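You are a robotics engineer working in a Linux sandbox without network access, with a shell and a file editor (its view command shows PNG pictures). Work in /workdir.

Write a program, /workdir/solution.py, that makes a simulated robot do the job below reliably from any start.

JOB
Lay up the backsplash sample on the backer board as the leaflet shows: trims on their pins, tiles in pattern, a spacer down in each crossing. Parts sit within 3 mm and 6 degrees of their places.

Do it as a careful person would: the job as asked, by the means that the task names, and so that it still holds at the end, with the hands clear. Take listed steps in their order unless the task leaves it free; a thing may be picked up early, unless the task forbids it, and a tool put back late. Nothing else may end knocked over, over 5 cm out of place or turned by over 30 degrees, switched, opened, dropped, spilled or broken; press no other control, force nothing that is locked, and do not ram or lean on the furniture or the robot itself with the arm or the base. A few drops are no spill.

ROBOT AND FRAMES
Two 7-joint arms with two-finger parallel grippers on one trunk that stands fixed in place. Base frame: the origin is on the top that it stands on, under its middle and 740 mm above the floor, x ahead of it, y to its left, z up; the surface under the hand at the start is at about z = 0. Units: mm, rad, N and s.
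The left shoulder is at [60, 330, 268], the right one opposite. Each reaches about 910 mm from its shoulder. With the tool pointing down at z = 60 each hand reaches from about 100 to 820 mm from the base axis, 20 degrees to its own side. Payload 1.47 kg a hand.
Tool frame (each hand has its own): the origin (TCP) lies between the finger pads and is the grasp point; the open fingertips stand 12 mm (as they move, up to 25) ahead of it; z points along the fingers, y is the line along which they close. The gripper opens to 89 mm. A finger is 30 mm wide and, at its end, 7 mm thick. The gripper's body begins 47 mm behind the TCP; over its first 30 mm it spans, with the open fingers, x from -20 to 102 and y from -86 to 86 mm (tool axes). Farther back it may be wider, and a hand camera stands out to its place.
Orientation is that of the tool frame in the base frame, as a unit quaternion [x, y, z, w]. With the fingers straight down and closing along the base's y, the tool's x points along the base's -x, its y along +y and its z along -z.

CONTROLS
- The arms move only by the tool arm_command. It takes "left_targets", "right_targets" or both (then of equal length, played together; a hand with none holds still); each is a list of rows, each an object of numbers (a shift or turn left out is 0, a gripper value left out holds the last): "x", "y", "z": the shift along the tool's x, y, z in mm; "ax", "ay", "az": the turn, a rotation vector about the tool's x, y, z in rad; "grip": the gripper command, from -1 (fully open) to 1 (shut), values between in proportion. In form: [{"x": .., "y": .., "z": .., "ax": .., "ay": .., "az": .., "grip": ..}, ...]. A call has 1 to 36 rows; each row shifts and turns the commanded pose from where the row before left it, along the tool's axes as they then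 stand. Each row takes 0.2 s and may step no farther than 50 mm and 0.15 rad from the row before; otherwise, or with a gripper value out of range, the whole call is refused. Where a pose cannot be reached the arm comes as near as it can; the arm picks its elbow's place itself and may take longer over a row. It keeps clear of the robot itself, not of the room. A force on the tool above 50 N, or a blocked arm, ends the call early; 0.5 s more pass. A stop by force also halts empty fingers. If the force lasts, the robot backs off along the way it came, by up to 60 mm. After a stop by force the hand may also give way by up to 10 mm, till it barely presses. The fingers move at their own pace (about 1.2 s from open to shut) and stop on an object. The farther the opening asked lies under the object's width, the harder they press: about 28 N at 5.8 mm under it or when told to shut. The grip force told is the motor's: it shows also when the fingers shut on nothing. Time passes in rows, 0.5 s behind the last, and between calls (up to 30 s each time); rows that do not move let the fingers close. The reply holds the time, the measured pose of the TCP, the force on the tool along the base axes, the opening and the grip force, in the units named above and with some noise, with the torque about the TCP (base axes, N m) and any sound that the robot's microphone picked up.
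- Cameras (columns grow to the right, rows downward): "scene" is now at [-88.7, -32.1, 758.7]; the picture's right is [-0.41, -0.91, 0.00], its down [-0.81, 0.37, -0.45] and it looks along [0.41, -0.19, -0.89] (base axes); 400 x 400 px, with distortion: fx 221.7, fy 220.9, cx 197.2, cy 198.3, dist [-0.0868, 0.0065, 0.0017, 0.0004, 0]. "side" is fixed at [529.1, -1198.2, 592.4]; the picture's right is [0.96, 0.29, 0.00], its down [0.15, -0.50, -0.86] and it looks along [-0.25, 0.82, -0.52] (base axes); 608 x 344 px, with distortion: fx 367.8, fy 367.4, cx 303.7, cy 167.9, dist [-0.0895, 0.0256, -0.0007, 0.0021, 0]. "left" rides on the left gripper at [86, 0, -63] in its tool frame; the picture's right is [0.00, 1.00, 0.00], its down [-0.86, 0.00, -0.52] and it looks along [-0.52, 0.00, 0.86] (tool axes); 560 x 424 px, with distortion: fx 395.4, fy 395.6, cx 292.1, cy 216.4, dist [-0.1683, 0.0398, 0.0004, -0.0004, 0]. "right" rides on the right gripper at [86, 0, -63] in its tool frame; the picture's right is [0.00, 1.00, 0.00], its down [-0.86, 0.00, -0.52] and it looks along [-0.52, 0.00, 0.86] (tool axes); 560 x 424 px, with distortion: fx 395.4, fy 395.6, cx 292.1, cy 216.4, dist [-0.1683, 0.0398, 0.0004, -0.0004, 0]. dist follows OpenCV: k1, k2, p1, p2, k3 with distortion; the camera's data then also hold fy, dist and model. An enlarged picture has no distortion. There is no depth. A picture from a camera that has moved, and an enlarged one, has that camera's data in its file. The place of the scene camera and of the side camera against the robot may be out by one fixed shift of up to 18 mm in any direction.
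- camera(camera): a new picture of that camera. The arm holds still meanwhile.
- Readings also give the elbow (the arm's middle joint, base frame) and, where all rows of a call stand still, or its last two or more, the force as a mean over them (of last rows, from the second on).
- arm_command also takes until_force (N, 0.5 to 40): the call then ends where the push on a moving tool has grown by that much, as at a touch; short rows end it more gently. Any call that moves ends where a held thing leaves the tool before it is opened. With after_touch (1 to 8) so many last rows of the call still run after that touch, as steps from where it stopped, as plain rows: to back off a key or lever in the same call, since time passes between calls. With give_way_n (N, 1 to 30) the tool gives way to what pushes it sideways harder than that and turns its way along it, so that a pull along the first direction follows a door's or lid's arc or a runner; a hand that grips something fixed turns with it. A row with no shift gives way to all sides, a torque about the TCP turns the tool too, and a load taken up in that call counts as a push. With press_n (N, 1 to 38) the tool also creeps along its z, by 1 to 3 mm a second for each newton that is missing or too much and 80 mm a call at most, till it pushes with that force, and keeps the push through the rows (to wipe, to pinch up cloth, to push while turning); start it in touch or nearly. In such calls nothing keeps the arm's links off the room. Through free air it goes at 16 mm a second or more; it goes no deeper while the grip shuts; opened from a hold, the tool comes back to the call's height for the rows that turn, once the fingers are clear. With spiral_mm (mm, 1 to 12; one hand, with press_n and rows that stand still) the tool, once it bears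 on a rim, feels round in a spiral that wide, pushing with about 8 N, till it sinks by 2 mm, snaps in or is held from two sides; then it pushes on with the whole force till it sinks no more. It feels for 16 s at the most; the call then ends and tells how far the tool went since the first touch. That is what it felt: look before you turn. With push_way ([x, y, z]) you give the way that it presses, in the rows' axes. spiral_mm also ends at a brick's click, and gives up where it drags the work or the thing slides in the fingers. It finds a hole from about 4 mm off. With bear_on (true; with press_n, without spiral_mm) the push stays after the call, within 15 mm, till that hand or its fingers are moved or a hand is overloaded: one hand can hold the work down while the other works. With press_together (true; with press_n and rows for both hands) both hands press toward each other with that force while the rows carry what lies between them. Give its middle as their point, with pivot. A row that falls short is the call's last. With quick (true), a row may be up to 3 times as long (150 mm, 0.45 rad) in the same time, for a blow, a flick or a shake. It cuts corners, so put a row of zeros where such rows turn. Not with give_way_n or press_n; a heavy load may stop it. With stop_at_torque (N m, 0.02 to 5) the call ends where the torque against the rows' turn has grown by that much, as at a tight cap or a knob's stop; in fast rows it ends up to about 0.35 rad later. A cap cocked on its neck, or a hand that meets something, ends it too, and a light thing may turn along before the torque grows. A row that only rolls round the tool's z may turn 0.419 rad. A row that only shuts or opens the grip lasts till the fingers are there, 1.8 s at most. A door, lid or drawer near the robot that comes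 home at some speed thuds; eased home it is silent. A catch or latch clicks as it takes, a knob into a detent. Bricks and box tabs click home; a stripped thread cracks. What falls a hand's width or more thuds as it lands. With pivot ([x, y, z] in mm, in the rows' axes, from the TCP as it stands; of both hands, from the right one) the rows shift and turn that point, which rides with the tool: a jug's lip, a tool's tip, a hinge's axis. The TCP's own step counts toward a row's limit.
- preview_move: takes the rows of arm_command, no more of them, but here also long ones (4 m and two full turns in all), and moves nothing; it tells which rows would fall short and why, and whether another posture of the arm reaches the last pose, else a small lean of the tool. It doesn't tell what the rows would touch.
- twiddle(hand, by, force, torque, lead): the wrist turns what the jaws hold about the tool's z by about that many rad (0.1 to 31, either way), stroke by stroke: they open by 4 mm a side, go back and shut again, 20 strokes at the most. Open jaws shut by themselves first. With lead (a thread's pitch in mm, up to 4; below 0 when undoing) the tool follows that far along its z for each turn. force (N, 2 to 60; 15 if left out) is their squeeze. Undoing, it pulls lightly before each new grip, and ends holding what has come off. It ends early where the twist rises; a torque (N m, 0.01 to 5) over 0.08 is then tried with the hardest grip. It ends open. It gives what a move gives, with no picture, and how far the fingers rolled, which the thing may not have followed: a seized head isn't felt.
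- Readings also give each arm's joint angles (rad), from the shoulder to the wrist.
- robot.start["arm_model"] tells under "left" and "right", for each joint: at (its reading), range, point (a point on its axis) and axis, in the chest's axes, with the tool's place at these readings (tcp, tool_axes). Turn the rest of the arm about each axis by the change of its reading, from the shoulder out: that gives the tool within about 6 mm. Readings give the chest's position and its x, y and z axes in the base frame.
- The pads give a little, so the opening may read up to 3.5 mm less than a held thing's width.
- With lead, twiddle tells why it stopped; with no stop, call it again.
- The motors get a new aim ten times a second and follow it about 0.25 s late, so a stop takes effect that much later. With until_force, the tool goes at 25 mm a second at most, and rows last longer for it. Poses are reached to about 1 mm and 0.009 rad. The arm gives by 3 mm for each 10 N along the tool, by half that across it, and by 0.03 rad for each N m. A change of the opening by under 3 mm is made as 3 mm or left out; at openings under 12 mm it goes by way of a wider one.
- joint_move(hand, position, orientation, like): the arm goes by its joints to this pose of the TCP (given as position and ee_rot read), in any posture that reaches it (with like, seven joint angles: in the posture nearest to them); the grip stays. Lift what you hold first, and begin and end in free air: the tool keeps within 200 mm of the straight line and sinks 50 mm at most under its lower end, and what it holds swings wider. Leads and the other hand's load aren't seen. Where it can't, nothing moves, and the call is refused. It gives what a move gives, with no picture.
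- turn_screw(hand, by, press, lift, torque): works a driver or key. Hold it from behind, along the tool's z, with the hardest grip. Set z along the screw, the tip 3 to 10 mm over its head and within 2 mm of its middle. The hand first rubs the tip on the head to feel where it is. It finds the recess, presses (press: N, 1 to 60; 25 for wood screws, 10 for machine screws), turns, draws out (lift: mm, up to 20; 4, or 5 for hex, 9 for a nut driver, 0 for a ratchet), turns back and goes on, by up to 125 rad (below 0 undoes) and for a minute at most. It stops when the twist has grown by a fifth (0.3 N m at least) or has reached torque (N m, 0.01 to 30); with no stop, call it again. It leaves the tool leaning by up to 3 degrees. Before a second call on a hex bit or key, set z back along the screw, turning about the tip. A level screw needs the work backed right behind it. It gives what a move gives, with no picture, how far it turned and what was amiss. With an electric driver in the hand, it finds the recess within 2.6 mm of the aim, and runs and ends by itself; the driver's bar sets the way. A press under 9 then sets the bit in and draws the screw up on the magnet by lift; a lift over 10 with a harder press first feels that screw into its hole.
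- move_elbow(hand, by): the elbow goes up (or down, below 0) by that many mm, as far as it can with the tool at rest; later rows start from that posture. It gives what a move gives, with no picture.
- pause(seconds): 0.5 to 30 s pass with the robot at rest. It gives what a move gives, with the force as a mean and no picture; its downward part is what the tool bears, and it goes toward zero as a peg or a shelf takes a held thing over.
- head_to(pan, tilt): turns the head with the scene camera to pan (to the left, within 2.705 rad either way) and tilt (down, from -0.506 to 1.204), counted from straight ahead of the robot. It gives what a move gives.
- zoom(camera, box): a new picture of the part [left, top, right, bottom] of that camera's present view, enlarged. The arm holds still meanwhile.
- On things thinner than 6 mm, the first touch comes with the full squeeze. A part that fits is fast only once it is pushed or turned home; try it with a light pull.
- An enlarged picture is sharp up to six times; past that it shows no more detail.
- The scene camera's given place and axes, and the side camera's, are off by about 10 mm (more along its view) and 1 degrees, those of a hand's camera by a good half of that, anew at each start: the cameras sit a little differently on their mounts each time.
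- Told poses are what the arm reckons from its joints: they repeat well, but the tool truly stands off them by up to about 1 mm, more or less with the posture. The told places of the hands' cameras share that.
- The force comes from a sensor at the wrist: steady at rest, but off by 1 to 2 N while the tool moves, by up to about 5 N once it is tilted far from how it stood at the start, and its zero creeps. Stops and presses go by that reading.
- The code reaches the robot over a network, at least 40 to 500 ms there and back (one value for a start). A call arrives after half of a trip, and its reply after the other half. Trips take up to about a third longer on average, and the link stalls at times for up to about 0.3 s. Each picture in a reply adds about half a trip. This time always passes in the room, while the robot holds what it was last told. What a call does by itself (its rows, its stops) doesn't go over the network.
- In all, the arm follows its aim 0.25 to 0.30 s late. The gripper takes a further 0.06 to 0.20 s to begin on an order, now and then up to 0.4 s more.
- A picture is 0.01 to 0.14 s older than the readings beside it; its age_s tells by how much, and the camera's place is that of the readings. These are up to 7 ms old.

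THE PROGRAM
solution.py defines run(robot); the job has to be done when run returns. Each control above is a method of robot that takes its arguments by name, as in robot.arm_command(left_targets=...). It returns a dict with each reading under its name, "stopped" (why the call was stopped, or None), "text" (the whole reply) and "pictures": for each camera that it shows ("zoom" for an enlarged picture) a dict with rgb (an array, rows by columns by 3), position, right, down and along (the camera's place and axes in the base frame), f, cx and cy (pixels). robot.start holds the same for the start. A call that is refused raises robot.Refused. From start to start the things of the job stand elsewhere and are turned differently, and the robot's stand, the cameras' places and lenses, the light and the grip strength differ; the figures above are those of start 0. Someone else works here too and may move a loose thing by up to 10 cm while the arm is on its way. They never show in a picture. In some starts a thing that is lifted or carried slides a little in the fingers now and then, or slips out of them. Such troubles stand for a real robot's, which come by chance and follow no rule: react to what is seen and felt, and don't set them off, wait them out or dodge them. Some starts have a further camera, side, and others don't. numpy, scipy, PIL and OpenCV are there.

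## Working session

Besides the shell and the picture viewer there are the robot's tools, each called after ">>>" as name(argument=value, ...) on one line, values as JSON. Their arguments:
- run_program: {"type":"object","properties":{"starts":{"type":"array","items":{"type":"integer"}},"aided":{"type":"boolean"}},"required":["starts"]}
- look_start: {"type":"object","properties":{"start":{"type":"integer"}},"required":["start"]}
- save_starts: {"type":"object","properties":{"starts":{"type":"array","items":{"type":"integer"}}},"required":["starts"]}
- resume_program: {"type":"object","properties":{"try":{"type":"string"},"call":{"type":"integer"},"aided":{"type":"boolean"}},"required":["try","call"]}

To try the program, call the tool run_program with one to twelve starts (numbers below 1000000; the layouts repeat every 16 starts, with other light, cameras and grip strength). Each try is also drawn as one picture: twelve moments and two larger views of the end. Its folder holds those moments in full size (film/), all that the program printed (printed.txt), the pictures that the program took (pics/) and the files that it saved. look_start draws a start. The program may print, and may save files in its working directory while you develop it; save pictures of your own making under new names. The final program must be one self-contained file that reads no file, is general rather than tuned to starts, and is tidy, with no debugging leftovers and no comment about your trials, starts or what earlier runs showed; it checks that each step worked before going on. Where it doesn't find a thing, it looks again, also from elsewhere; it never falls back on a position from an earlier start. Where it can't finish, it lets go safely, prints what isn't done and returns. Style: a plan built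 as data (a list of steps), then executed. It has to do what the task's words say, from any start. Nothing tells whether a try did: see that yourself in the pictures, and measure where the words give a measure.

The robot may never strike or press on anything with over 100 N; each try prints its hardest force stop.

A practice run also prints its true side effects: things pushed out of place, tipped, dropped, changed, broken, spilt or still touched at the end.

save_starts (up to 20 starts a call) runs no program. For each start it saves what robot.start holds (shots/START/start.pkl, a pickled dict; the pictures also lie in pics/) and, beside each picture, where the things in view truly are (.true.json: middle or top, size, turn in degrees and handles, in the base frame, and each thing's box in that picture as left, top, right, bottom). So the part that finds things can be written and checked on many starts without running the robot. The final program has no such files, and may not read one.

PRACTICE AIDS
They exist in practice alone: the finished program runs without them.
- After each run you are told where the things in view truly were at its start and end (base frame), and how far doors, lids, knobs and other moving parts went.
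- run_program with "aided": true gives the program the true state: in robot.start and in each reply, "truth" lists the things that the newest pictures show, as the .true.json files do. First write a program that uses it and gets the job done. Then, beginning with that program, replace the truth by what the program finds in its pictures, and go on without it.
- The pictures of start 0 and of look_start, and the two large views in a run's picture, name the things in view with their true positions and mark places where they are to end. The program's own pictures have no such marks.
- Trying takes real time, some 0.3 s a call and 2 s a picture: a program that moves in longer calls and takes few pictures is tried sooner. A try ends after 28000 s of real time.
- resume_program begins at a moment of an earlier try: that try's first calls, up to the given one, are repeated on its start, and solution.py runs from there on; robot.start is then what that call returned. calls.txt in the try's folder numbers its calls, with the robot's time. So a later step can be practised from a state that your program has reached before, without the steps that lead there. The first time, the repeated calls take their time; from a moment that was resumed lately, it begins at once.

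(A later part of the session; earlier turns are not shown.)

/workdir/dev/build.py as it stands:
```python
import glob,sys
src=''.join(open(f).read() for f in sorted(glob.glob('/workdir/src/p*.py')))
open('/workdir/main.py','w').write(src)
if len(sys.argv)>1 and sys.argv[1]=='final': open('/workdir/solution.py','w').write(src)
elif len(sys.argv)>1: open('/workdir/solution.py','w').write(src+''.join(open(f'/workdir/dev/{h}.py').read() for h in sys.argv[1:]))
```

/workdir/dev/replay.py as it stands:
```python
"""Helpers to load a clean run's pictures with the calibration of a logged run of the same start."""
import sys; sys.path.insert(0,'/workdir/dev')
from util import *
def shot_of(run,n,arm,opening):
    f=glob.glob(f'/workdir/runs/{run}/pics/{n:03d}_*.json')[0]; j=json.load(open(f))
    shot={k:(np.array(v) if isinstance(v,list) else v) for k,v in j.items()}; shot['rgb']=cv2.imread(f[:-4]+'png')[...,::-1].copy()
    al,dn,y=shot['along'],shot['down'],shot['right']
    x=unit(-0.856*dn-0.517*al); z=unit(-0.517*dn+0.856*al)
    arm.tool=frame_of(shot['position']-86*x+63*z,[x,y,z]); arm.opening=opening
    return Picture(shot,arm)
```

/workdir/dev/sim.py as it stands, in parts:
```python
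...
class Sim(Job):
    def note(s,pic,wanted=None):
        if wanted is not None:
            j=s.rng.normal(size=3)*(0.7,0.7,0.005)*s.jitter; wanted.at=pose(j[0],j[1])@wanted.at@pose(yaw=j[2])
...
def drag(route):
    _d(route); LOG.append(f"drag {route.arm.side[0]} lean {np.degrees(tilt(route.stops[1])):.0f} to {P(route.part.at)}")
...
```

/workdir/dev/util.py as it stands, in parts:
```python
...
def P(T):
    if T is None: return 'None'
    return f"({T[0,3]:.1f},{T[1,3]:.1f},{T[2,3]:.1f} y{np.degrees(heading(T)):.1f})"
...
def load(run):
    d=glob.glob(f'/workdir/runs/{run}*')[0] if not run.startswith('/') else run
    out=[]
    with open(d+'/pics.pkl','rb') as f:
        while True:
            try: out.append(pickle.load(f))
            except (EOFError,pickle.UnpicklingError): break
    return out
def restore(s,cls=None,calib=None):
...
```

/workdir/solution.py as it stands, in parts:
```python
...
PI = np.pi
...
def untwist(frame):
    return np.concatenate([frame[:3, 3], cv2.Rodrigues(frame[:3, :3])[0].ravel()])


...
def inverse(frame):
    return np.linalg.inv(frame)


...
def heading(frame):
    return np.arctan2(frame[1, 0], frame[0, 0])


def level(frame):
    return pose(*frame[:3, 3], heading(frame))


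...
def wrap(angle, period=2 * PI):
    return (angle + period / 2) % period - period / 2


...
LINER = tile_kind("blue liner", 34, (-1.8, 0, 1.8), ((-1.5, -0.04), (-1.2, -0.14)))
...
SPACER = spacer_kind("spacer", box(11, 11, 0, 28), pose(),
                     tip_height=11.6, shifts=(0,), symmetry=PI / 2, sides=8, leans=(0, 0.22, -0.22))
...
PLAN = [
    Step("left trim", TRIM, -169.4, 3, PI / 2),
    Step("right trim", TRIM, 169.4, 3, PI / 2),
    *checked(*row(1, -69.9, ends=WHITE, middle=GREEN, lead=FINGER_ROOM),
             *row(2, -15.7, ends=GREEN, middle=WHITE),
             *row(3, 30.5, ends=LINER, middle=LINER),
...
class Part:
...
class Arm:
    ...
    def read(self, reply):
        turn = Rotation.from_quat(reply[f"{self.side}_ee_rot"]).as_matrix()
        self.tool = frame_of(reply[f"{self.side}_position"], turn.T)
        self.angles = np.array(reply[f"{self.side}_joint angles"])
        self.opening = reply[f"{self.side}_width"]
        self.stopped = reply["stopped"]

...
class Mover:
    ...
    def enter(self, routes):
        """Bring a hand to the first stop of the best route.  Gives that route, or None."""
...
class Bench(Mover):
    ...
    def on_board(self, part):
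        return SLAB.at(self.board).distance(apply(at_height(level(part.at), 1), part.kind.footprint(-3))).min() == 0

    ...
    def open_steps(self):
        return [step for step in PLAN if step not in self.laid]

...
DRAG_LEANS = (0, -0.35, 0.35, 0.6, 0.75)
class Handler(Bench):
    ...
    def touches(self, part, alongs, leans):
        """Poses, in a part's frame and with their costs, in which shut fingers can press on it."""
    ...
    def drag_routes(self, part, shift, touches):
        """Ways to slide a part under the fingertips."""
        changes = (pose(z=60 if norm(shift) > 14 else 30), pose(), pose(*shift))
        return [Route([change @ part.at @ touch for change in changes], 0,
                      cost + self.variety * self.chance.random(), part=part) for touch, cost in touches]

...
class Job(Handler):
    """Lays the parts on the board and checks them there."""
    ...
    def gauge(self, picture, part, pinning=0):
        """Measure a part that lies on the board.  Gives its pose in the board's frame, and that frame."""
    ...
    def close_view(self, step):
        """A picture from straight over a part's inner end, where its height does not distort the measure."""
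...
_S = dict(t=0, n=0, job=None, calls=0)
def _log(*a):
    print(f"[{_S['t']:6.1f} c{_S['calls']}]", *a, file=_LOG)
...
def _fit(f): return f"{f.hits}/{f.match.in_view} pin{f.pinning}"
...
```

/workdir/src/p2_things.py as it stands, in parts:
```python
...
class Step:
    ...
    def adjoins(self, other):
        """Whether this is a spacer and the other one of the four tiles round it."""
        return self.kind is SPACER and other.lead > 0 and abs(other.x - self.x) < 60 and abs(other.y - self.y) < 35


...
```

```bash
cd /workdir && export OMP_NUM_THREADS=1 && cat > /tmp/t608.py <<'EOF'
import sys; sys.path.insert(0,'/workdir/dev')
from replay import *
S=[s for s in load('040_start608') if len(s['laid'])==9 and s['side']=='right']
b,_=restore(S[0]); arm=b.active
b.loose=[p for p in b.loose if not (p.kind is LINER and p.at[0,3]>250)]
def Q(T): return P(inverse(b.board)@T)+' rp '+str(np.degrees(untwist(inverse(level(T))@T)[3:5]).round(1))
for n in (458,460,462): b.note(shot_of('039_start608',n,arm,88.9))
part=[p for p in b.loose if b.on_board(p)][0]; at0=part.at; print(Q(at0))
pic=shot_of('039_start608',466,arm,46)
try:
    b.note(pic,part); print('ok',Q(part.at))
except Setback as e: print(e)
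EOF
python3 /tmp/t608.py
cat > dev/shove.py <<'EOF'


_lay = Job.lay
def _lay2(self, step):
    _lay(self, step)
    rng = _S.setdefault('rng', np.random.default_rng(int(abs(self.board[0, 3]) * 1000)))
    count = sum(s.kind is SPACER for s in self.laid)
    if step.kind is SPACER and count == _S.setdefault('when', int(rng.integers(1, 6))) and not _S.get('shoved'):
        _S['shoved'] = True
        spacers = [s for s in self.laid if s.kind is SPACER]
        options = []
        for tile in self.laid:
            mine = [s for s in spacers if s.adjoins(tile)]
            for d in ((1, 0), (-1, 0), (0, 1), (0, -1)):
                toward = lambda s: (s.x - tile.x) * d[0] + (s.y - tile.y) * d[1] > 0
                if mine and not any(toward(s) for s in mine) and not (tile.y < -60 and d[1] < 0):
                    options.append((tile, d))
        options = [o for o in options for _ in range(1 + 3 * any(s.adjoins(o[0]) and (s.x - o[0].x) * o[1][0] + (s.y - o[0].y) * o[1][1] > 0 for s in self.open_steps()))]
        tile, d = options[rng.integers(len(options))]
        part = Part(tile.kind, self.board @ self.laid.pop(tile)); at = inverse(self.board) @ part.at
        self.loose.append(part)
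        route = self.enter(self.drag_routes(part, self.board[:2, :2] @ (4.6 * np.array(d)), self.touches(part, (0,), DRAG_LEANS)))
        _log('INJECT shove', tile.name, d, route is not None)
        if route: self.drag(route)
        self.loose.remove(part); self.laid[tile] = at
Job.lay = _lay2
_work = Job.work
def _work2(self):
    _work(self)
    for step in [s for s in PLAN if s.lead]:
        at = self.laid.pop(step); part = Part(step.kind, self.board @ at); self.loose.append(part)
        try:
            pic = self.close_view(step); now, _ = self.gauge(pic, part)
            tb = [x for x in _S['last'].get('truth', []) if x['name'] == 'backer board']
            _log('CLOSE', step.name, 'kept', (at - step.place)[:2, 3], 'now', (now - step.place)[:2, 3], 'yaw %.1f' % np.degrees(wrap(heading(now), PI)), _fit(_S['fits'][-1]), '#', pic.n)
        except Setback: pass
        self.loose.remove(part); self.laid[step] = at
Job.work = _work2
EOF
python3 dev/build.py hook job shove && python3 -c "import ast;ast.parse(open('solution.py').read())"; cat dev/S; head -40 dev/sim.py
```

```text
(124.6,46.8,16.7 y158.5) rp [-0.8  8.1]
ok (124.5,45.3,16.5 y159.3) rp [-0.8  8.4]
#!/bin/bash
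# S from to : run sim on two cores
m=$(( ($1+$2)/2 )); cd /workdir
(timeout ${T:-560} python3 dev/sim.py $1 $m > /tmp/s0.txt 2>&1 & timeout ${T:-560} python3 dev/sim.py $m $2 > /tmp/s1.txt 2>&1; wait); cat /tmp/s0.txt /tmp/s1.txt
"""Kinematic dry runs of fetch with perfect perception. usage: sim.py seed count [V]"""
import sys,os; sys.path.insert(0,'/workdir/dev')
from util import *
LOG=[];CUR=[None]
def fake_swing(self,angles,goal):
    self.angles=np.array(angles); self.aim=self.tool=goal; return True
def fake_follow(self,stops,step=42.0,opening=None,**k):
    path=[self.aim]
    for s in stops: path+=between(path[-1],s,30,0.14)
    q=self.track(path[1:],self.angles)
    b=CUR[0]
    if b.held is not None and len(path)>2:
        dense=[g for a,c in zip(path,path[1:]) for g in between(a,c,4,0.02)]
        hand=carried_along(np.array(dense),b.held.balls(CARRY))
        room=np.min([(s.distance(hand[...,:3])-hand[...,3]).min(axis=1) for s in b.tall],axis=0)
        if room.min()<12: LOG.append(f'TIGHT {room.min():.0f} at {room.argmin()}/{len(room)}')
    if opening is not None: self.opening=opening
    if q is None: LOG.append('follow-fail '+P(stops[-1])); return False
    self.angles=q[-1]; self.aim=self.tool=stops[-1]; return True
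def fake_go(self,*stops,**k):
    if not fake_follow(self,stops,**k): raise Setback('go')
Arm.go=fake_go; Arm.swing=fake_swing; Arm.follow=fake_follow; Arm.reaches=lambda s,l:True; Arm.picture=lambda s:None
def so(s,o): s.opening=o
Arm.set_opening=so
def fd(s,by,force,slowly=3):
    s.follow([raised(s.aim,-min(by,{12:7}.get(by,by)))]); return 0
Arm.feel_down=fd
class Sim(Job):
    def note(s,pic,wanted=None):
        if wanted is not None:
            j=s.rng.normal(size=3)*(0.7,0.7,0.005)*s.jitter; wanted.at=pose(j[0],j[1])@wanted.at@pose(yaw=j[2])
    def pick_up(s,route):
        route.arm.go(route.stops[GRASP]); route.arm.opening=route.part.kind.width; s.loose.remove(route.part); s.held=route
        LOG.append(f"pick {route.arm.side[0]}{'F' if abs(route.arm.angles[4])>1.2 else ''} {P(route.stops[GRASP])}")
    def put_down(s,part,tool):
        s.held.arm.go(tool); s.let_go(part); LOG.append(f'down {P(part.at)}')
    def recover(s,step): s.empty_hand()
_d=Handler.drag
def drag(route):
    _d(route); LOG.append(f"drag {route.arm.side[0]} lean {np.degrees(tilt(route.stops[1])):.0f} to {P(route.part.at)}")
```

>>> run_program(starts=[634,650,666,656,629,627,628,630,631,633], aided=true)

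```text
start 634: the program ran to its end; ended at 1225 s after 793 calls; force stops 0; side effects: none; picture: runs/041_start634/film.png
truly, at the start (base frame, mm): backer board middle [317.0, 118.0, 11.0], turned -95.0 degrees; edge trim middle [432.0, -388.0, 6.0], turned -77.0 degrees; edge trim middle [221.0, -343.0, 6.0], turned 89.0 degrees; wall tile middle [128.0, -54.0, 5.0], turned -90.0 degrees; wall tile middle [482.0, 552.0, 5.0], turned -93.0 degrees; wall tile middle [27.0, 456.0, 5.0], turned 164.0 degrees; wall tile middle [455.0, 383.0, 5.0], turned -92.0 degrees; wall tile middle [213.0, 392.0, 5.0], turned -108.0 degrees; wall tile middle [405.0, 529.0, 5.0], turned -87.0 degrees; liner tile middle [468.0, -170.0, 5.0], turned 93.0 degrees; liner tile middle [173.0, -212.0, 5.0], turned -39.0 degrees; liner tile middle [312.0, -160.0, 5.0], turned -90.0 degrees; wall tile middle [215.0, 554.0, 5.0], turned 179.0 degrees; wall tile middle [334.0, 392.0, 5.0], turned -75.0 degrees; wall tile middle [82.0, 184.0, 5.0], turned 131.0 degrees; cross spacer middle [599.0, 384.0, 14.0], turned 24.0 degrees
truly, at the end (base frame, mm): backer board middle [317.0, 118.0, 11.0], turned -95.0 degrees; edge trim middle [336.0, 287.0, 19.0], turned -95.0 degrees; edge trim middle [306.0, -51.0, 19.0], turned 85.0 degrees; wall tile middle [257.0, 232.0, 17.0], turned -95.0 degrees; wall tile middle [394.0, 111.0, 17.0], turned -95.0 degrees; wall tile middle [384.0, 3.0, 17.0], turned -95.0 degrees; wall tile middle [312.0, 228.0, 17.0], turned -95.0 degrees; wall tile middle [403.0, 220.0, 17.0], turned -95.0 degrees; wall tile middle [292.0, 11.0, 17.0], turned -95.0 degrees; liner tile middle [338.0, 7.0, 17.0], turned 86.0 degrees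; liner tile middle [348.0, 116.0, 17.0], turned -95.0 degrees; liner tile middle [357.0, 224.0, 17.0], turned -95.0 degrees; wall tile middle [239.0, 16.0, 17.0], turned -95.0 degrees; wall tile middle [248.0, 123.0, 17.0], turned -95.0 degrees; wall tile middle [302.0, 119.0, 17.0], turned 85.0 degrees; cross spacer middle [372.0, 168.0, 27.0], turned -5.0 degrees
The sample is laid up.
1224.6 191 cpu 104 setbacks 3

start 650: the program ran to its end; ended at 1619 s after 1121 calls; force stops 0; side effects: none; picture: runs/041_start650/film.png
truly, at the start (base frame, mm): backer board middle [317.0, 118.0, 11.0], turned -95.0 degrees; edge trim middle [432.0, -388.0, 6.0], turned -77.0 degrees; edge trim middle [221.0, -343.0, 6.0], turned 89.0 degrees; wall tile middle [128.0, -54.0, 5.0], turned -90.0 degrees; wall tile middle [482.0, 552.0, 5.0], turned -93.0 degrees; wall tile middle [27.0, 456.0, 5.0], turned 164.0 degrees; wall tile middle [455.0, 383.0, 5.0], turned -92.0 degrees; wall tile middle [213.0, 392.0, 5.0], turned -108.0 degrees; wall tile middle [405.0, 529.0, 5.0], turned -87.0 degrees; liner tile middle [468.0, -170.0, 5.0], turned 93.0 degrees; liner tile middle [173.0, -212.0, 5.0], turned -39.0 degrees; liner tile middle [312.0, -160.0, 5.0], turned -90.0 degrees; wall tile middle [215.0, 554.0, 5.0], turned 179.0 degrees; wall tile middle [334.0, 392.0, 5.0], turned -75.0 degrees; wall tile middle [82.0, 184.0, 5.0], turned 131.0 degrees; cross spacer middle [599.0, 384.0, 14.0], turned 24.0 degrees
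truly, at the end (base frame, mm): backer board middle [317.0, 118.0, 11.0], turned -95.0 degrees; edge trim middle [336.0, 287.0, 19.0], turned -95.0 degrees; edge trim middle [306.0, -51.0, 19.0], turned 85.0 degrees; wall tile middle [238.0, 16.0, 17.0], turned -95.0 degrees; wall tile middle [394.0, 111.0, 17.0], turned -95.0 degrees; wall tile middle [384.0, 3.0, 17.0], turned -95.0 degrees; wall tile middle [311.0, 227.0, 17.0], turned -95.0 degrees; wall tile middle [403.0, 219.0, 17.0], turned -95.0 degrees; wall tile middle [292.0, 11.0, 17.0], turned -94.0 degrees; liner tile middle [338.0, 7.0, 17.0], turned 85.0 degrees; liner tile middle [348.0, 116.0, 17.0], turned -95.0 degrees; liner tile middle [357.0, 223.0, 17.0], turned -96.0 degrees; wall tile middle [302.0, 120.0, 17.0], turned -95.0 degrees; wall tile middle [248.0, 124.0, 17.0], turned -95.0 degrees; wall tile middle [257.0, 233.0, 17.0], turned 85.0 degrees; cross spacer middle [363.0, 60.0, 27.0], turned 82.0 degrees
The sample is laid up.
1619.4 267 cpu 144 setbacks 9

start 666: the program ran to its end; ended at 1164 s after 896 calls; force stops 0; side effects: none; picture: runs/041_start666/film.png
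truly, at the start (base frame, mm): backer board middle [317.0, 118.0, 11.0], turned -95.0 degrees; edge trim middle [432.0, -388.0, 6.0], turned -77.0 degrees; edge trim middle [221.0, -343.0, 6.0], turned 89.0 degrees; wall tile middle [128.0, -54.0, 5.0], turned -90.0 degrees; wall tile middle [482.0, 552.0, 5.0], turned -93.0 degrees; wall tile middle [27.0, 456.0, 5.0], turned 164.0 degrees; wall tile middle [455.0, 383.0, 5.0], turned -92.0 degrees; wall tile middle [213.0, 392.0, 5.0], turned -108.0 degrees; wall tile middle [405.0, 529.0, 5.0], turned -87.0 degrees; liner tile middle [468.0, -170.0, 5.0], turned 93.0 degrees; liner tile middle [173.0, -212.0, 5.0], turned -39.0 degrees; liner tile middle [312.0, -160.0, 5.0], turned -90.0 degrees; wall tile middle [215.0, 554.0, 5.0], turned 179.0 degrees; wall tile middle [334.0, 392.0, 5.0], turned -75.0 degrees; wall tile middle [82.0, 184.0, 5.0], turned 131.0 degrees; cross spacer middle [599.0, 384.0, 14.0], turned 24.0 degrees
truly, at the end (base frame, mm): backer board middle [317.0, 118.0, 11.0], turned -95.0 degrees; edge trim middle [335.0, 286.0, 19.0], turned -95.0 degrees; edge trim middle [306.0, -51.0, 19.0], turned 85.0 degrees; wall tile middle [239.0, 16.0, 17.0], turned -95.0 degrees; wall tile middle [394.0, 111.0, 17.0], turned -95.0 degrees; wall tile middle [385.0, 3.0, 17.0], turned -95.0 degrees; wall tile middle [311.0, 227.0, 17.0], turned -95.0 degrees; wall tile middle [404.0, 219.0, 17.0], turned -95.0 degrees; wall tile middle [293.0, 11.0, 17.0], turned -95.0 degrees; liner tile middle [337.0, 7.0, 17.0], turned 84.0 degrees; liner tile middle [347.0, 116.0, 17.0], turned -95.0 degrees; liner tile middle [357.0, 223.0, 17.0], turned -95.0 degrees; wall tile middle [302.0, 120.0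, 17.0], turned -95.0 degrees; wall tile middle [248.0, 123.0, 17.0], turned -95.0 degrees; wall tile middle [257.0, 232.0, 17.0], turned 85.0 degrees; cross spacer middle [371.0, 167.0, 27.0], turned -6.0 degrees
The sample is laid up.
1163.7 206 cpu 105 setbacks 3

start 656: the program ran to its end; ended at 1174 s after 767 calls; force stops 0; side effects: none; picture: runs/041_start656/film.png
truly, at the start (base frame, mm): backer board middle [301.0, -274.0, 11.0], turned -91.0 degrees; edge trim middle [466.0, -729.0, 6.0], turned 75.0 degrees; edge trim middle [390.0, -641.0, 6.0], turned -98.0 degrees; wall tile middle [197.0, -677.0, 5.0], turned 45.0 degrees; wall tile middle [565.0, 188.0, 5.0], turned 39.0 degrees; wall tile middle [299.0, 120.0, 5.0], turned -84.0 degrees; wall tile middle [505.0, 5.0, 5.0], turned -139.0 degrees; wall tile middle [297.0, -14.0, 5.0], turned -99.0 degrees; wall tile middle [383.0, 140.0, 5.0], turned -82.0 degrees; liner tile middle [409.0, -542.0, 5.0], turned -86.0 degrees; liner tile middle [59.0, -472.0, 5.0], turned 44.0 degrees; liner tile middle [299.0, -547.0, 5.0], turned 150.0 degrees; wall tile middle [152.0, 182.0, 5.0], turned 108.0 degrees; wall tile middle [386.0, -1.0, 5.0], turned -106.0 degrees; wall tile middle [116.0, -33.0, 5.0], turned 180.0 degrees; cross spacer middle [115.0, -120.0, 14.0], turned 1.0 degrees
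truly, at the end (base frame, mm): backer board middle [301.0, -274.0, 11.0], turned -91.0 degrees; edge trim middle [301.0, -443.0, 19.0], turned 88.0 degrees; edge trim middle [308.0, -105.0, 19.0], turned -91.0 degrees; wall tile middle [229.0, -381.0, 17.0], turned 89.0 degrees; wall tile middle [377.0, -276.0, 17.0], turned 89.0 degrees; wall tile middle [286.0, -274.0, 17.0], turned -91.0 degrees; wall tile middle [283.0, -382.0, 17.0], turned -91.0 degrees; wall tile middle [234.0, -164.0, 17.0], turned -91.0 degrees; wall tile middle [288.0, -165.0, 17.0], turned -91.0 degrees; liner tile middle [334.0, -166.0, 17.0], turned -92.0 degrees; liner tile middle [331.0, -275.0, 17.0], turned 89.0 degrees; liner tile middle [329.0, -383.0, 17.0], turned -91.0 degrees; wall tile middle [376.0, -384.0, 17.0], turned -91.0 degrees; wall tile middle [231.0, -273.0, 17.0], turned -91.0 degrees; wall tile middle [380.0, -168.0, 17.0], turned 89.0 degrees; cross spacer middle [313.0, -220.0, 27.0], turned -1.0 degrees
The sample is laid up.
1173.4 179 cpu 49 setbacks 3

start 629: the program ran to its end; ended at 1059 s after 825 calls; force stops 0; side effects: none; picture: runs/041_start629/film.png
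truly, at the start (base frame, mm): backer board middle [422.0, -7.0, 11.0], turned -179.0 degrees; edge trim middle [38.0, -215.0, 6.0], turned -64.0 degrees; edge trim middle [-4.0, 173.0, 6.0], turned -34.0 degrees; wall tile middle [413.0, 208.0, 5.0], turned 32.0 degrees; wall tile middle [732.0, -273.0, 5.0], turned -169.0 degrees; wall tile middle [900.0, -227.0, 5.0], turned -79.0 degrees; wall tile middle [680.0, -159.0, 5.0], turned -177.0 degrees; wall tile middle [683.0, 36.0, 5.0], turned -86.0 degrees; wall tile middle [817.0, -91.0, 5.0], turned -135.0 degrees; liner tile middle [115.0, -2.0, 5.0], turned -174.0 degrees; liner tile middle [94.0, -81.0, 5.0], turned 164.0 degrees; liner tile middle [166.0, 134.0, 5.0], turned 180.0 degrees; wall tile middle [744.0, 234.0, 5.0], turned 151.0 degrees; wall tile middle [687.0, -71.0, 5.0], turned -165.0 degrees; wall tile middle [789.0, 85.0, 5.0], turned -10.0 degrees; cross spacer middle [589.0, -170.0, 14.0], turned -179.0 degrees
truly, at the end (base frame, mm): backer board middle [422.0, -7.0, 11.0], turned -179.0 degrees; edge trim middle [591.0, -8.0, 19.0], turned 1.0 degrees; edge trim middle [252.0, -13.0, 19.0], turned -179.0 degrees; wall tile middle [529.0, 65.0, 17.0], turned 1.0 degrees; wall tile middle [313.0, 6.0, 17.0], turned -179.0 degrees; wall tile middle [315.0, -86.0, 17.0], turned -179.0 degrees; wall tile middle [421.0, 63.0, 17.0], turned -179.0 degrees; wall tile middle [312.0, 61.0, 17.0], turned 1.0 degrees; wall tile middle [423.0, -84.0, 17.0], turned -179.0 degrees; liner tile middle [531.0, -36.0, 17.0], turned 1.0 degrees; liner tile middle [314.0, -40.0, 17.0], turned -179.0 degrees; liner tile middle [422.0, -38.0, 17.0], turned -179.0 degrees; wall tile middle [422.0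, 8.0, 17.0], turned -179.0 degrees; wall tile middle [530.0, 11.0, 17.0], turned -179.0 degrees; wall tile middle [532.0, -82.0, 17.0], turned -179.0 degrees; cross spacer middle [477.0, -56.0, 27.0], turned -179.0 degrees
The sample is laid up.
1059.0 188 cpu 77 setbacks 2

start 627: the program ran to its end; ended at 1092 s after 760 calls; force stops 0; side effects: none; picture: runs/041_start627/film.png
truly, at the start (base frame, mm): backer board middle [312.0, -190.0, 11.0], turned -90.0 degrees; edge trim middle [357.0, -568.0, 6.0], turned 91.0 degrees; edge trim middle [316.0, -632.0, 6.0], turned 105.0 degrees; wall tile middle [162.0, -476.0, 5.0], turned 72.0 degrees; wall tile middle [508.0, 257.0, 5.0], turned 50.0 degrees; wall tile middle [351.0, 247.0, 5.0], turned -105.0 degrees; wall tile middle [211.0, 267.0, 5.0], turned -155.0 degrees; wall tile middle [291.0, 84.0, 5.0], turned -83.0 degrees; wall tile middle [600.0, 100.0, 5.0], turned 28.0 degrees; liner tile middle [388.0, -481.0, 5.0], turned -65.0 degrees; liner tile middle [515.0, -506.0, 5.0], turned 5.0 degrees; liner tile middle [280.0, -448.0, 5.0], turned -73.0 degrees; wall tile middle [117.0, 151.0, 5.0], turned -15.0 degrees; wall tile middle [390.0, 115.0, 5.0], turned -66.0 degrees; wall tile middle [130.0, 0.0, 5.0], turned 97.0 degrees; cross spacer middle [466.0, -81.0, 14.0], turned 149.0 degrees
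truly, at the end (base frame, mm): backer board middle [312.0, -190.0, 11.0], turned -90.0 degrees; edge trim middle [315.0, -21.0, 19.0], turned 90.0 degrees; edge trim middle [315.0, -360.0, 19.0], turned 90.0 degrees; wall tile middle [242.0, -298.0, 17.0], turned 90.0 degrees; wall tile middle [297.0, -300.0, 17.0], turned 90.0 degrees; wall tile middle [389.0, -299.0, 17.0], turned -90.0 degrees; wall tile middle [389.0, -190.0, 17.0], turned -89.0 degrees; wall tile middle [243.0, -82.0, 17.0], turned -90.0 degrees; wall tile middle [297.0, -81.0, 17.0], turned -90.0 degrees; liner tile middle [342.0, -82.0, 17.0], turned -90.0 degrees; liner tile middle [342.0, -190.0, 17.0], turned 91.0 degrees; liner tile middle [343.0, -299.0, 17.0], turned -90.0 degrees; wall tile middle [389.0, -82.0, 17.0], turned -90.0 degrees; wall tile middle [243.0, -191.0, 17.0], turned -90.0 degrees; wall tile middle [297.0, -190.0, 17.0], turned 90.0 degrees; cross spacer middle [270.0, -245.0, 27.0], turned 178.0 degrees
The sample is laid up.
1092.3 176 cpu 51 setbacks 3

start 628: the program ran to its end; ended at 1234 s after 790 calls; force stops 0; side effects: none; picture: runs/041_start628/film.png
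truly, at the start (base frame, mm): backer board middle [312.0, -290.0, 11.0], turned -90.0 degrees; edge trim middle [223.0, -714.0, 6.0], turned -93.0 degrees; edge trim middle [261.0, -773.0, 6.0], turned 100.0 degrees; wall tile middle [154.0, -538.0, 5.0], turned -19.0 degrees; wall tile middle [112.0, -5.0, 5.0], turned -66.0 degrees; wall tile middle [300.0, 180.0, 5.0], turned 83.0 degrees; wall tile middle [452.0, -27.0, 5.0], turned -99.0 degrees; wall tile middle [241.0, -19.0, 5.0], turned -110.0 degrees; wall tile middle [460.0, 181.0, 5.0], turned -143.0 degrees; liner tile middle [478.0, -621.0, 5.0], turned -68.0 degrees; liner tile middle [356.0, -581.0, 5.0], turned -89.0 degrees; liner tile middle [255.0, -585.0, 5.0], turned -101.0 degrees; wall tile middle [168.0, 135.0, 5.0], turned 55.0 degrees; wall tile middle [335.0, -2.0, 5.0], turned -91.0 degrees; wall tile middle [97.0, -158.0, 5.0], turned -39.0 degrees; cross spacer middle [537.0, 6.0, 14.0], turned 108.0 degrees
truly, at the end (base frame, mm): backer board middle [312.0, -290.0, 11.0], turned -90.0 degrees; edge trim middle [315.0, -120.0, 19.0], turned -90.0 degrees; edge trim middle [316.0, -459.0, 19.0], turned 90.0 degrees; wall tile middle [242.0, -399.0, 17.0], turned -90.0 degrees; wall tile middle [297.0, -399.0, 17.0], turned -90.0 degrees; wall tile middle [296.0, -290.0, 17.0], turned 90.0 degrees; wall tile middle [297.0, -182.0, 17.0], turned -90.0 degrees; wall tile middle [242.0, -182.0, 17.0], turned -90.0 degrees; wall tile middle [389.0, -290.0, 17.0], turned -90.0 degrees; liner tile middle [342.0, -290.0, 17.0], turned -90.0 degrees; liner tile middle [343.0, -180.0, 17.0], turned -90.0 degrees; liner tile middle [342.0, -398.0, 17.0], turned -90.0 degrees; wall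 tile middle [389.0, -182.0, 17.0], turned 90.0 degrees; wall tile middle [241.0, -290.0, 17.0], turned -90.0 degrees; wall tile middle [389.0, -398.0, 17.0], turned -90.0 degrees; cross spacer middle [361.0, -236.0, 27.0], turned 88.0 degrees
The sample is laid up.
1234.2 188 cpu 47 setbacks 3

start 630: the program ran to its end; ended at 1105 s after 789 calls; force stops 0; side effects: none; picture: runs/041_start630/film.png
truly, at the start (base frame, mm): backer board middle [316.0, -182.0, 11.0], turned -90.0 degrees; edge trim middle [374.0, -676.0, 6.0], turned 101.0 degrees; edge trim middle [358.0, -608.0, 6.0], turned -88.0 degrees; wall tile middle [180.0, -545.0, 5.0], turned 13.0 degrees; wall tile middle [445.0, 204.0, 5.0], turned -90.0 degrees; wall tile middle [296.0, 239.0, 5.0], turned -87.0 degrees; wall tile middle [225.0, 107.0, 5.0], turned -87.0 degrees; wall tile middle [108.0, -79.0, 5.0], turned 79.0 degrees; wall tile middle [377.0, 196.0, 5.0], turned -92.0 degrees; liner tile middle [463.0, -499.0, 5.0], turned 143.0 degrees; liner tile middle [371.0, -462.0, 5.0], turned -94.0 degrees; liner tile middle [297.0, -488.0, 5.0], turned -109.0 degrees; wall tile middle [308.0, 72.0, 5.0], turned -93.0 degrees; wall tile middle [489.0, 98.0, 5.0], turned 166.0 degrees; wall tile middle [13.0, 134.0, 5.0], turned -78.0 degrees; cross spacer middle [508.0, 231.0, 14.0], turned 172.0 degrees
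truly, at the end (base frame, mm): backer board middle [316.0, -182.0, 11.0], turned -90.0 degrees; edge trim middle [320.0, -13.0, 19.0], turned 90.0 degrees; edge trim middle [318.0, -351.0, 19.0], turned -90.0 degrees; wall tile middle [394.0, -74.0, 17.0], turned 90.0 degrees; wall tile middle [300.0, -291.0, 17.0], turned -90.0 degrees; wall tile middle [300.0, -182.0, 17.0], turned -90.0 degrees; wall tile middle [247.0, -184.0, 17.0], turned -90.0 degrees; wall tile middle [245.0, -291.0, 17.0], turned 90.0 degrees; wall tile middle [301.0, -74.0, 17.0], turned -90.0 degrees; liner tile middle [346.0, -182.0, 17.0], turned 90.0 degrees; liner tile middle [347.0, -74.0, 17.0], turned -90.0 degrees; liner tile middle [347.0, -292.0, 17.0], turned -90.0 degrees; wall tile middle [247.0, -72.0, 17.0], turned -90.0 degrees; wall tile middle [393.0, -182.0, 17.0], turned 90.0 degrees; wall tile middle [393.0, -291.0, 17.0], turned 90.0 degrees; cross spacer middle [366.0, -128.0, 27.0], turned -179.0 degrees
The sample is laid up.
1104.7 182 cpu 64 setbacks 1

start 631: the program ran to its end; ended at 1007 s after 788 calls; force stops 0; side effects: none; picture: runs/041_start631/film.png
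truly, at the start (base frame, mm): backer board middle [280.0, -385.0, 11.0], turned -88.0 degrees; edge trim middle [190.0, -825.0, 6.0], turned 113.0 degrees; edge trim middle [8.0, -577.0, 6.0], turned 150.0 degrees; wall tile middle [258.0, -707.0, 5.0], turned 177.0 degrees; wall tile middle [465.0, 52.0, 5.0], turned 92.0 degrees; wall tile middle [290.0, 24.0, 5.0], turned -80.0 degrees; wall tile middle [453.0, -160.0, 5.0], turned -94.0 degrees; wall tile middle [579.0, -68.0, 5.0], turned -164.0 degrees; wall tile middle [366.0, 20.0, 5.0], turned -93.0 degrees; liner tile middle [442.0, -572.0, 5.0], turned -91.0 degrees; liner tile middle [486.0, -787.0, 5.0], turned 3.0 degrees; liner tile middle [399.0, -863.0, 5.0], turned -163.0 degrees; wall tile middle [129.0, 62.0, 5.0], turned 10.0 degrees; wall tile middle [333.0, -115.0, 5.0], turned -92.0 degrees; wall tile middle [62.0, -173.0, 5.0], turned 176.0 degrees; cross spacer middle [444.0, -309.0, 14.0], turned 142.0 degrees
truly, at the end (base frame, mm): backer board middle [280.0, -385.0, 11.0], turned -88.0 degrees; edge trim middle [278.0, -216.0, 19.0], turned 92.0 degrees; edge trim middle [288.0, -555.0, 19.0], turned 92.0 degrees; wall tile middle [214.0, -496.0, 17.0], turned 92.0 degrees; wall tile middle [357.0, -383.0, 17.0], turned 92.0 degrees; wall tile middle [206.0, -279.0, 17.0], turned -88.0 degrees; wall tile middle [262.0, -276.0, 17.0], turned -88.0 degrees; wall tile middle [265.0, -386.0, 17.0], turned -88.0 degrees; wall tile middle [268.0, -495.0, 17.0], turned -88.0 degrees; liner tile middle [307.0, -276.0, 17.0], turned -88.0 degrees; liner tile middle [315.0, -492.0, 17.0], turned 92.0 degrees; liner tile middle [311.0, -384.0, 17.0], turned -88.0 degrees; wall tile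 middle [354.0, -274.0, 17.0], turned -88.0 degrees; wall tile middle [211.0, -387.0, 17.0], turned -88.0 degrees; wall tile middle [360.0, -492.0, 17.0], turned 91.0 degrees; cross spacer middle [290.0, -331.0, 27.0], turned -179.0 degrees
The sample is laid up.
1007.4 179 cpu 55 setbacks 0

start 633: the program ran to its end; ended at 1091 s after 819 calls; force stops 0; side effects: none; picture: runs/041_start633/film.png
truly, at the start (base frame, mm): backer board middle [312.0, -290.0, 11.0], turned -90.0 degrees; edge trim middle [235.0, -704.0, 6.0], turned -89.0 degrees; edge trim middle [267.0, -771.0, 6.0], turned 107.0 degrees; wall tile middle [215.0, -567.0, 5.0], turned -77.0 degrees; wall tile middle [568.0, 155.0, 5.0], turned 24.0 degrees; wall tile middle [135.0, -11.0, 5.0], turned -98.0 degrees; wall tile middle [450.0, 0.0, 5.0], turned -98.0 degrees; wall tile middle [440.0, 129.0, 5.0], turned 120.0 degrees; wall tile middle [586.0, 29.0, 5.0], turned -55.0 degrees; liner tile middle [445.0, -586.0, 5.0], turned -80.0 degrees; liner tile middle [336.0, -597.0, 5.0], turned 147.0 degrees; liner tile middle [12.0, -495.0, 5.0], turned -84.0 degrees; wall tile middle [168.0, 118.0, 5.0], turned 177.0 degrees; wall tile middle [303.0, 41.0, 5.0], turned -80.0 degrees; wall tile middle [215.0, -35.0, 5.0], turned -86.0 degrees; cross spacer middle [472.0, -171.0, 14.0], turned -131.0 degrees
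truly, at the end (base frame, mm): backer board middle [312.0, -290.0, 11.0], turned -90.0 degrees; edge trim middle [315.0, -120.0, 19.0], turned -90.0 degrees; edge trim middle [315.0, -459.0, 19.0], turned 90.0 degrees; wall tile middle [297.0, -290.0, 17.0], turned -90.0 degrees; wall tile middle [390.0, -290.0, 17.0], turned 90.0 degrees; wall tile middle [243.0, -399.0, 17.0], turned -90.0 degrees; wall tile middle [297.0, -181.0, 17.0], turned -90.0 degrees; wall tile middle [389.0, -182.0, 17.0], turned 90.0 degrees; wall tile middle [297.0, -399.0, 17.0], turned -90.0 degrees; liner tile middle [343.0, -182.0, 17.0], turned -90.0 degrees; liner tile middle [343.0, -398.0, 17.0], turned -90.0 degrees; liner tile middle [342.0, -290.0, 17.0], turned -90.0 degrees; wall tile middle [389.0, -398.0, 17.0], turned 90.0 degrees; wall tile middle [242.0, -290.0, 17.0], turned -90.0 degrees; wall tile middle [241.0, -181.0, 17.0], turned -90.0 degrees; cross spacer middle [324.0, -236.0, 27.0], turned -91.0 degrees
The sample is laid up.
1091.2 194 cpu 51 setbacks 2
```

```bash
cd /workdir && N=14 dev/R 041
```

```text
== runs/041_start627 6 drags
[ 218.2 c136] SETBACK the white tile is not where it was
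[ 344.0 c235] SETBACK the right hand did not get where it was sent
[ 769.2 c545] move_aside -> True [cpu 1.03]
[ 792.2 c559] SETBACK the left hand did not get where it was sent
[ 898.9 c635] INJECT shove right green tile of row 2 (1, 0) True
0.34 0.51 0.56 0.68 0.72 0.77 0.79 0.76 0.43 0.65 0.49 0.34 0.88 0.60 0.31 0.82 0.31 0.52 1.03 0.38 
== runs/041_start628 9 drags
[ 129.6 c64] SETBACK the trim is not where it was
[ 590.3 c373] SETBACK the right hand did not get where it was sent
[ 602.4 c380] doubtful_steps DOUBT ['left white tile of row 1'] [cpu 1.27]
[ 934.2 c608] doubtful_steps DOUBT ['left white tile of row 1'] [cpu 1.26]
[1089.4 c706] INJECT shove left blue liner of row 3 (-1, 0) True
[1177.1 c763] REFUSED joint_move it found no way there; nothing moved
[1177.1 c763] travel FAILED right (242.3,-415.2,78.0 y90.1) [ 0.71 -0.23 -1.    2.67  2.8  -0.63  1.57] [cpu 0.02]
[1191.6 c771] SETBACK the green tile does not lie where it was put
0.58 1.05 0.72 0.54 0.87 0.28 0.92 0.46 0.57 1.14 0.12 0.33 0.63 0.55 0.15 0.83 0.51 1.03 0.57 0.90 
== runs/041_start629 12 drags
[ 180.4 c97] SETBACK the trim is not where it was
[ 213.7 c116] SETBACK a finger met something on its way down
[ 830.4 c635] doubtful_steps DOUBT ['right white tile of row 1'] [cpu 2.24]
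[ 865.9 c669] INJECT shove middle white tile of row 2 (0, 1) True
0.42 0.67 0.45 0.88 0.34 0.19 0.19 0.96 0.99 0.53 0.63 1.05 0.43 0.49 0.61 0.26 0.60 0.50 0.30 0.12 
== runs/041_start630 7 drags
[ 633.3 c455] SETBACK a white tile lies otherwise than it seemed
[ 810.3 c572] doubtful_steps DOUBT ['left white tile of row 1'] [cpu 1.36]
[ 854.5 c607] INJECT shove middle green tile of row 1 (1, 0) True
0.82 0.40 0.99 0.28 0.94 0.44 0.12 1.03 0.72 0.98 0.72 0.73 0.84 0.74 0.93 1.22 0.34 0.06 0.36 0.39 
== runs/041_start631 14 drags
[ 705.9 c558] doubtful_steps DOUBT ['right blue liner of row 3'] [cpu 2.77]
[ 789.3 c634] REFUSED joint_move it found no way there; nothing moved
[ 789.3 c634] travel FAILED right (444.0,-308.8,100.0 y139.3) [ 0.05 -0.07  0.    2.53  0.    0.68 -2.38] [cpu 0.02]
[ 895.3 c713] INJECT shove left green tile of row 2 (-1, 0) True
0.58 0.19 0.88 0.84 0.66 0.70 0.63 1.10 0.73 1.73 1.03 0.70 0.97 0.79 0.45 0.95 0.46 0.72 0.64 0.86 
== runs/041_start633 7 drags
[ 444.0 c321] SETBACK the blue liner has moved
[ 862.3 c658] INJECT shove middle blue liner of row 3 (0, 1) True
[ 926.9 c718] SETBACK the spacer does not go down
[ 957.9 c733] doubtful_steps DOUBT ['middle blue liner of row 3'] [cpu 3.52]
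0.49 0.19 0.93 0.86 0.36 0.53 0.72 0.67 0.89 0.20 0.26 0.62 0.21 0.31 0.12 0.60 0.74 0.54 0.63 0.77 
== runs/041_start634 4 drags
[ 331.3 c192] SETBACK the left hand did not get where it was sent
[ 813.3 c535] SETBACK the left hand did not get where it was sent
[ 960.5 c636] INJECT shove left green tile of row 2 (-1, 0) True
[1090.1 c717] SETBACK the right hand did not get where it was sent
[1136.3 c742] move_aside -> True [cpu 1.57]
0.89 0.69 0.42 0.35 0.88 0.36 0.65 0.43 0.53 0.67 0.59 0.92 0.53 0.82 0.29 0.74 0.28 1.24 0.52 1.02 
== runs/041_start650 10 drags
[ 224.1 c109] move_aside -> True [cpu 9.30]
[ 584.2 c408] SETBACK the left hand did not get where it was sent
[ 782.0 c547] move_aside -> True [cpu 2.86]
[ 896.5 c637] doubtful_steps DOUBT ['right white tile of row 4'] [cpu 2.37]
[ 959.7 c687] INJECT shove middle white tile of row 2 (0, 1) True
[1025.6 c748] SETBACK the spacer does not go down
[1053.2 c761] doubtful_steps DOUBT ['middle white tile of row 2', 'right white tile of row 4'] [cpu 2.68]
[1146.5 c834] SETBACK the left hand did not get where it was sent
[1161.5 c843] doubtful_steps DOUBT ['right white tile of row 4'] [cpu 2.63]
[1245.1 c894] SETBACK the fingers did not close on the fallen spacer
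[1262.7 c903] doubtful_steps DOUBT ['right white tile of row 4'] [cpu 3.24]
[1286.3 c920] SETBACK the fingers did not close on the fallen spacer
[1304.3 c929] doubtful_steps DOUBT ['right white tile of row 4'] [cpu 3.26]
[1330.2 c946] SETBACK the fingers did not close on the fallen spacer
0.68 0.50 1.14 0.23 0.72 0.36 0.44 0.92 0.83 0.51 0.26 0.27 0.28 0.75 0.98 0.77 0.61 0.92 0.84 0.13 
== runs/041_start656 9 drags
[ 372.7 c226] SETBACK the left hand did not get where it was sent
[ 534.4 c340] SETBACK the right hand did not get where it was sent
[ 948.4 c633] INJECT shove left white tile of row 1 (-1, 0) True
[1096.4 c726] doubtful_steps DOUBT ['left white tile of row 1'] [cpu 1.57]
[1130.9 c748] SETBACK the green tile does not lie where it was put
0.55 0.54 0.59 0.32 0.44 0.28 0.39 0.59 0.66 0.15 1.01 0.44 0.90 0.65 0.30 0.83 0.17 0.58 0.34 0.68 
== runs/041_start666 10 drags
[  93.2 c57] SETBACK the right hand did not get where it was sent
[ 211.8 c110] move_aside -> True [cpu 15.28]
[ 666.8 c499] move_aside -> True [cpu 1.84]
[ 894.4 c691] INJECT shove right blue liner of row 3 (0, 1) True
[ 999.5 c786] SETBACK the spacer does not go down
[1030.2 c800] doubtful_steps DOUBT ['right blue liner of row 3'] [cpu 2.75]
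[1137.1 c881] SETBACK the blue liner does not lie where it was put
0.28 0.94 0.13 0.54 0.35 0.17 0.49 0.51 0.79 0.80 0.89 0.42 0.49 0.22 0.70 0.24 0.56 0.56 0.56 0.56 
```

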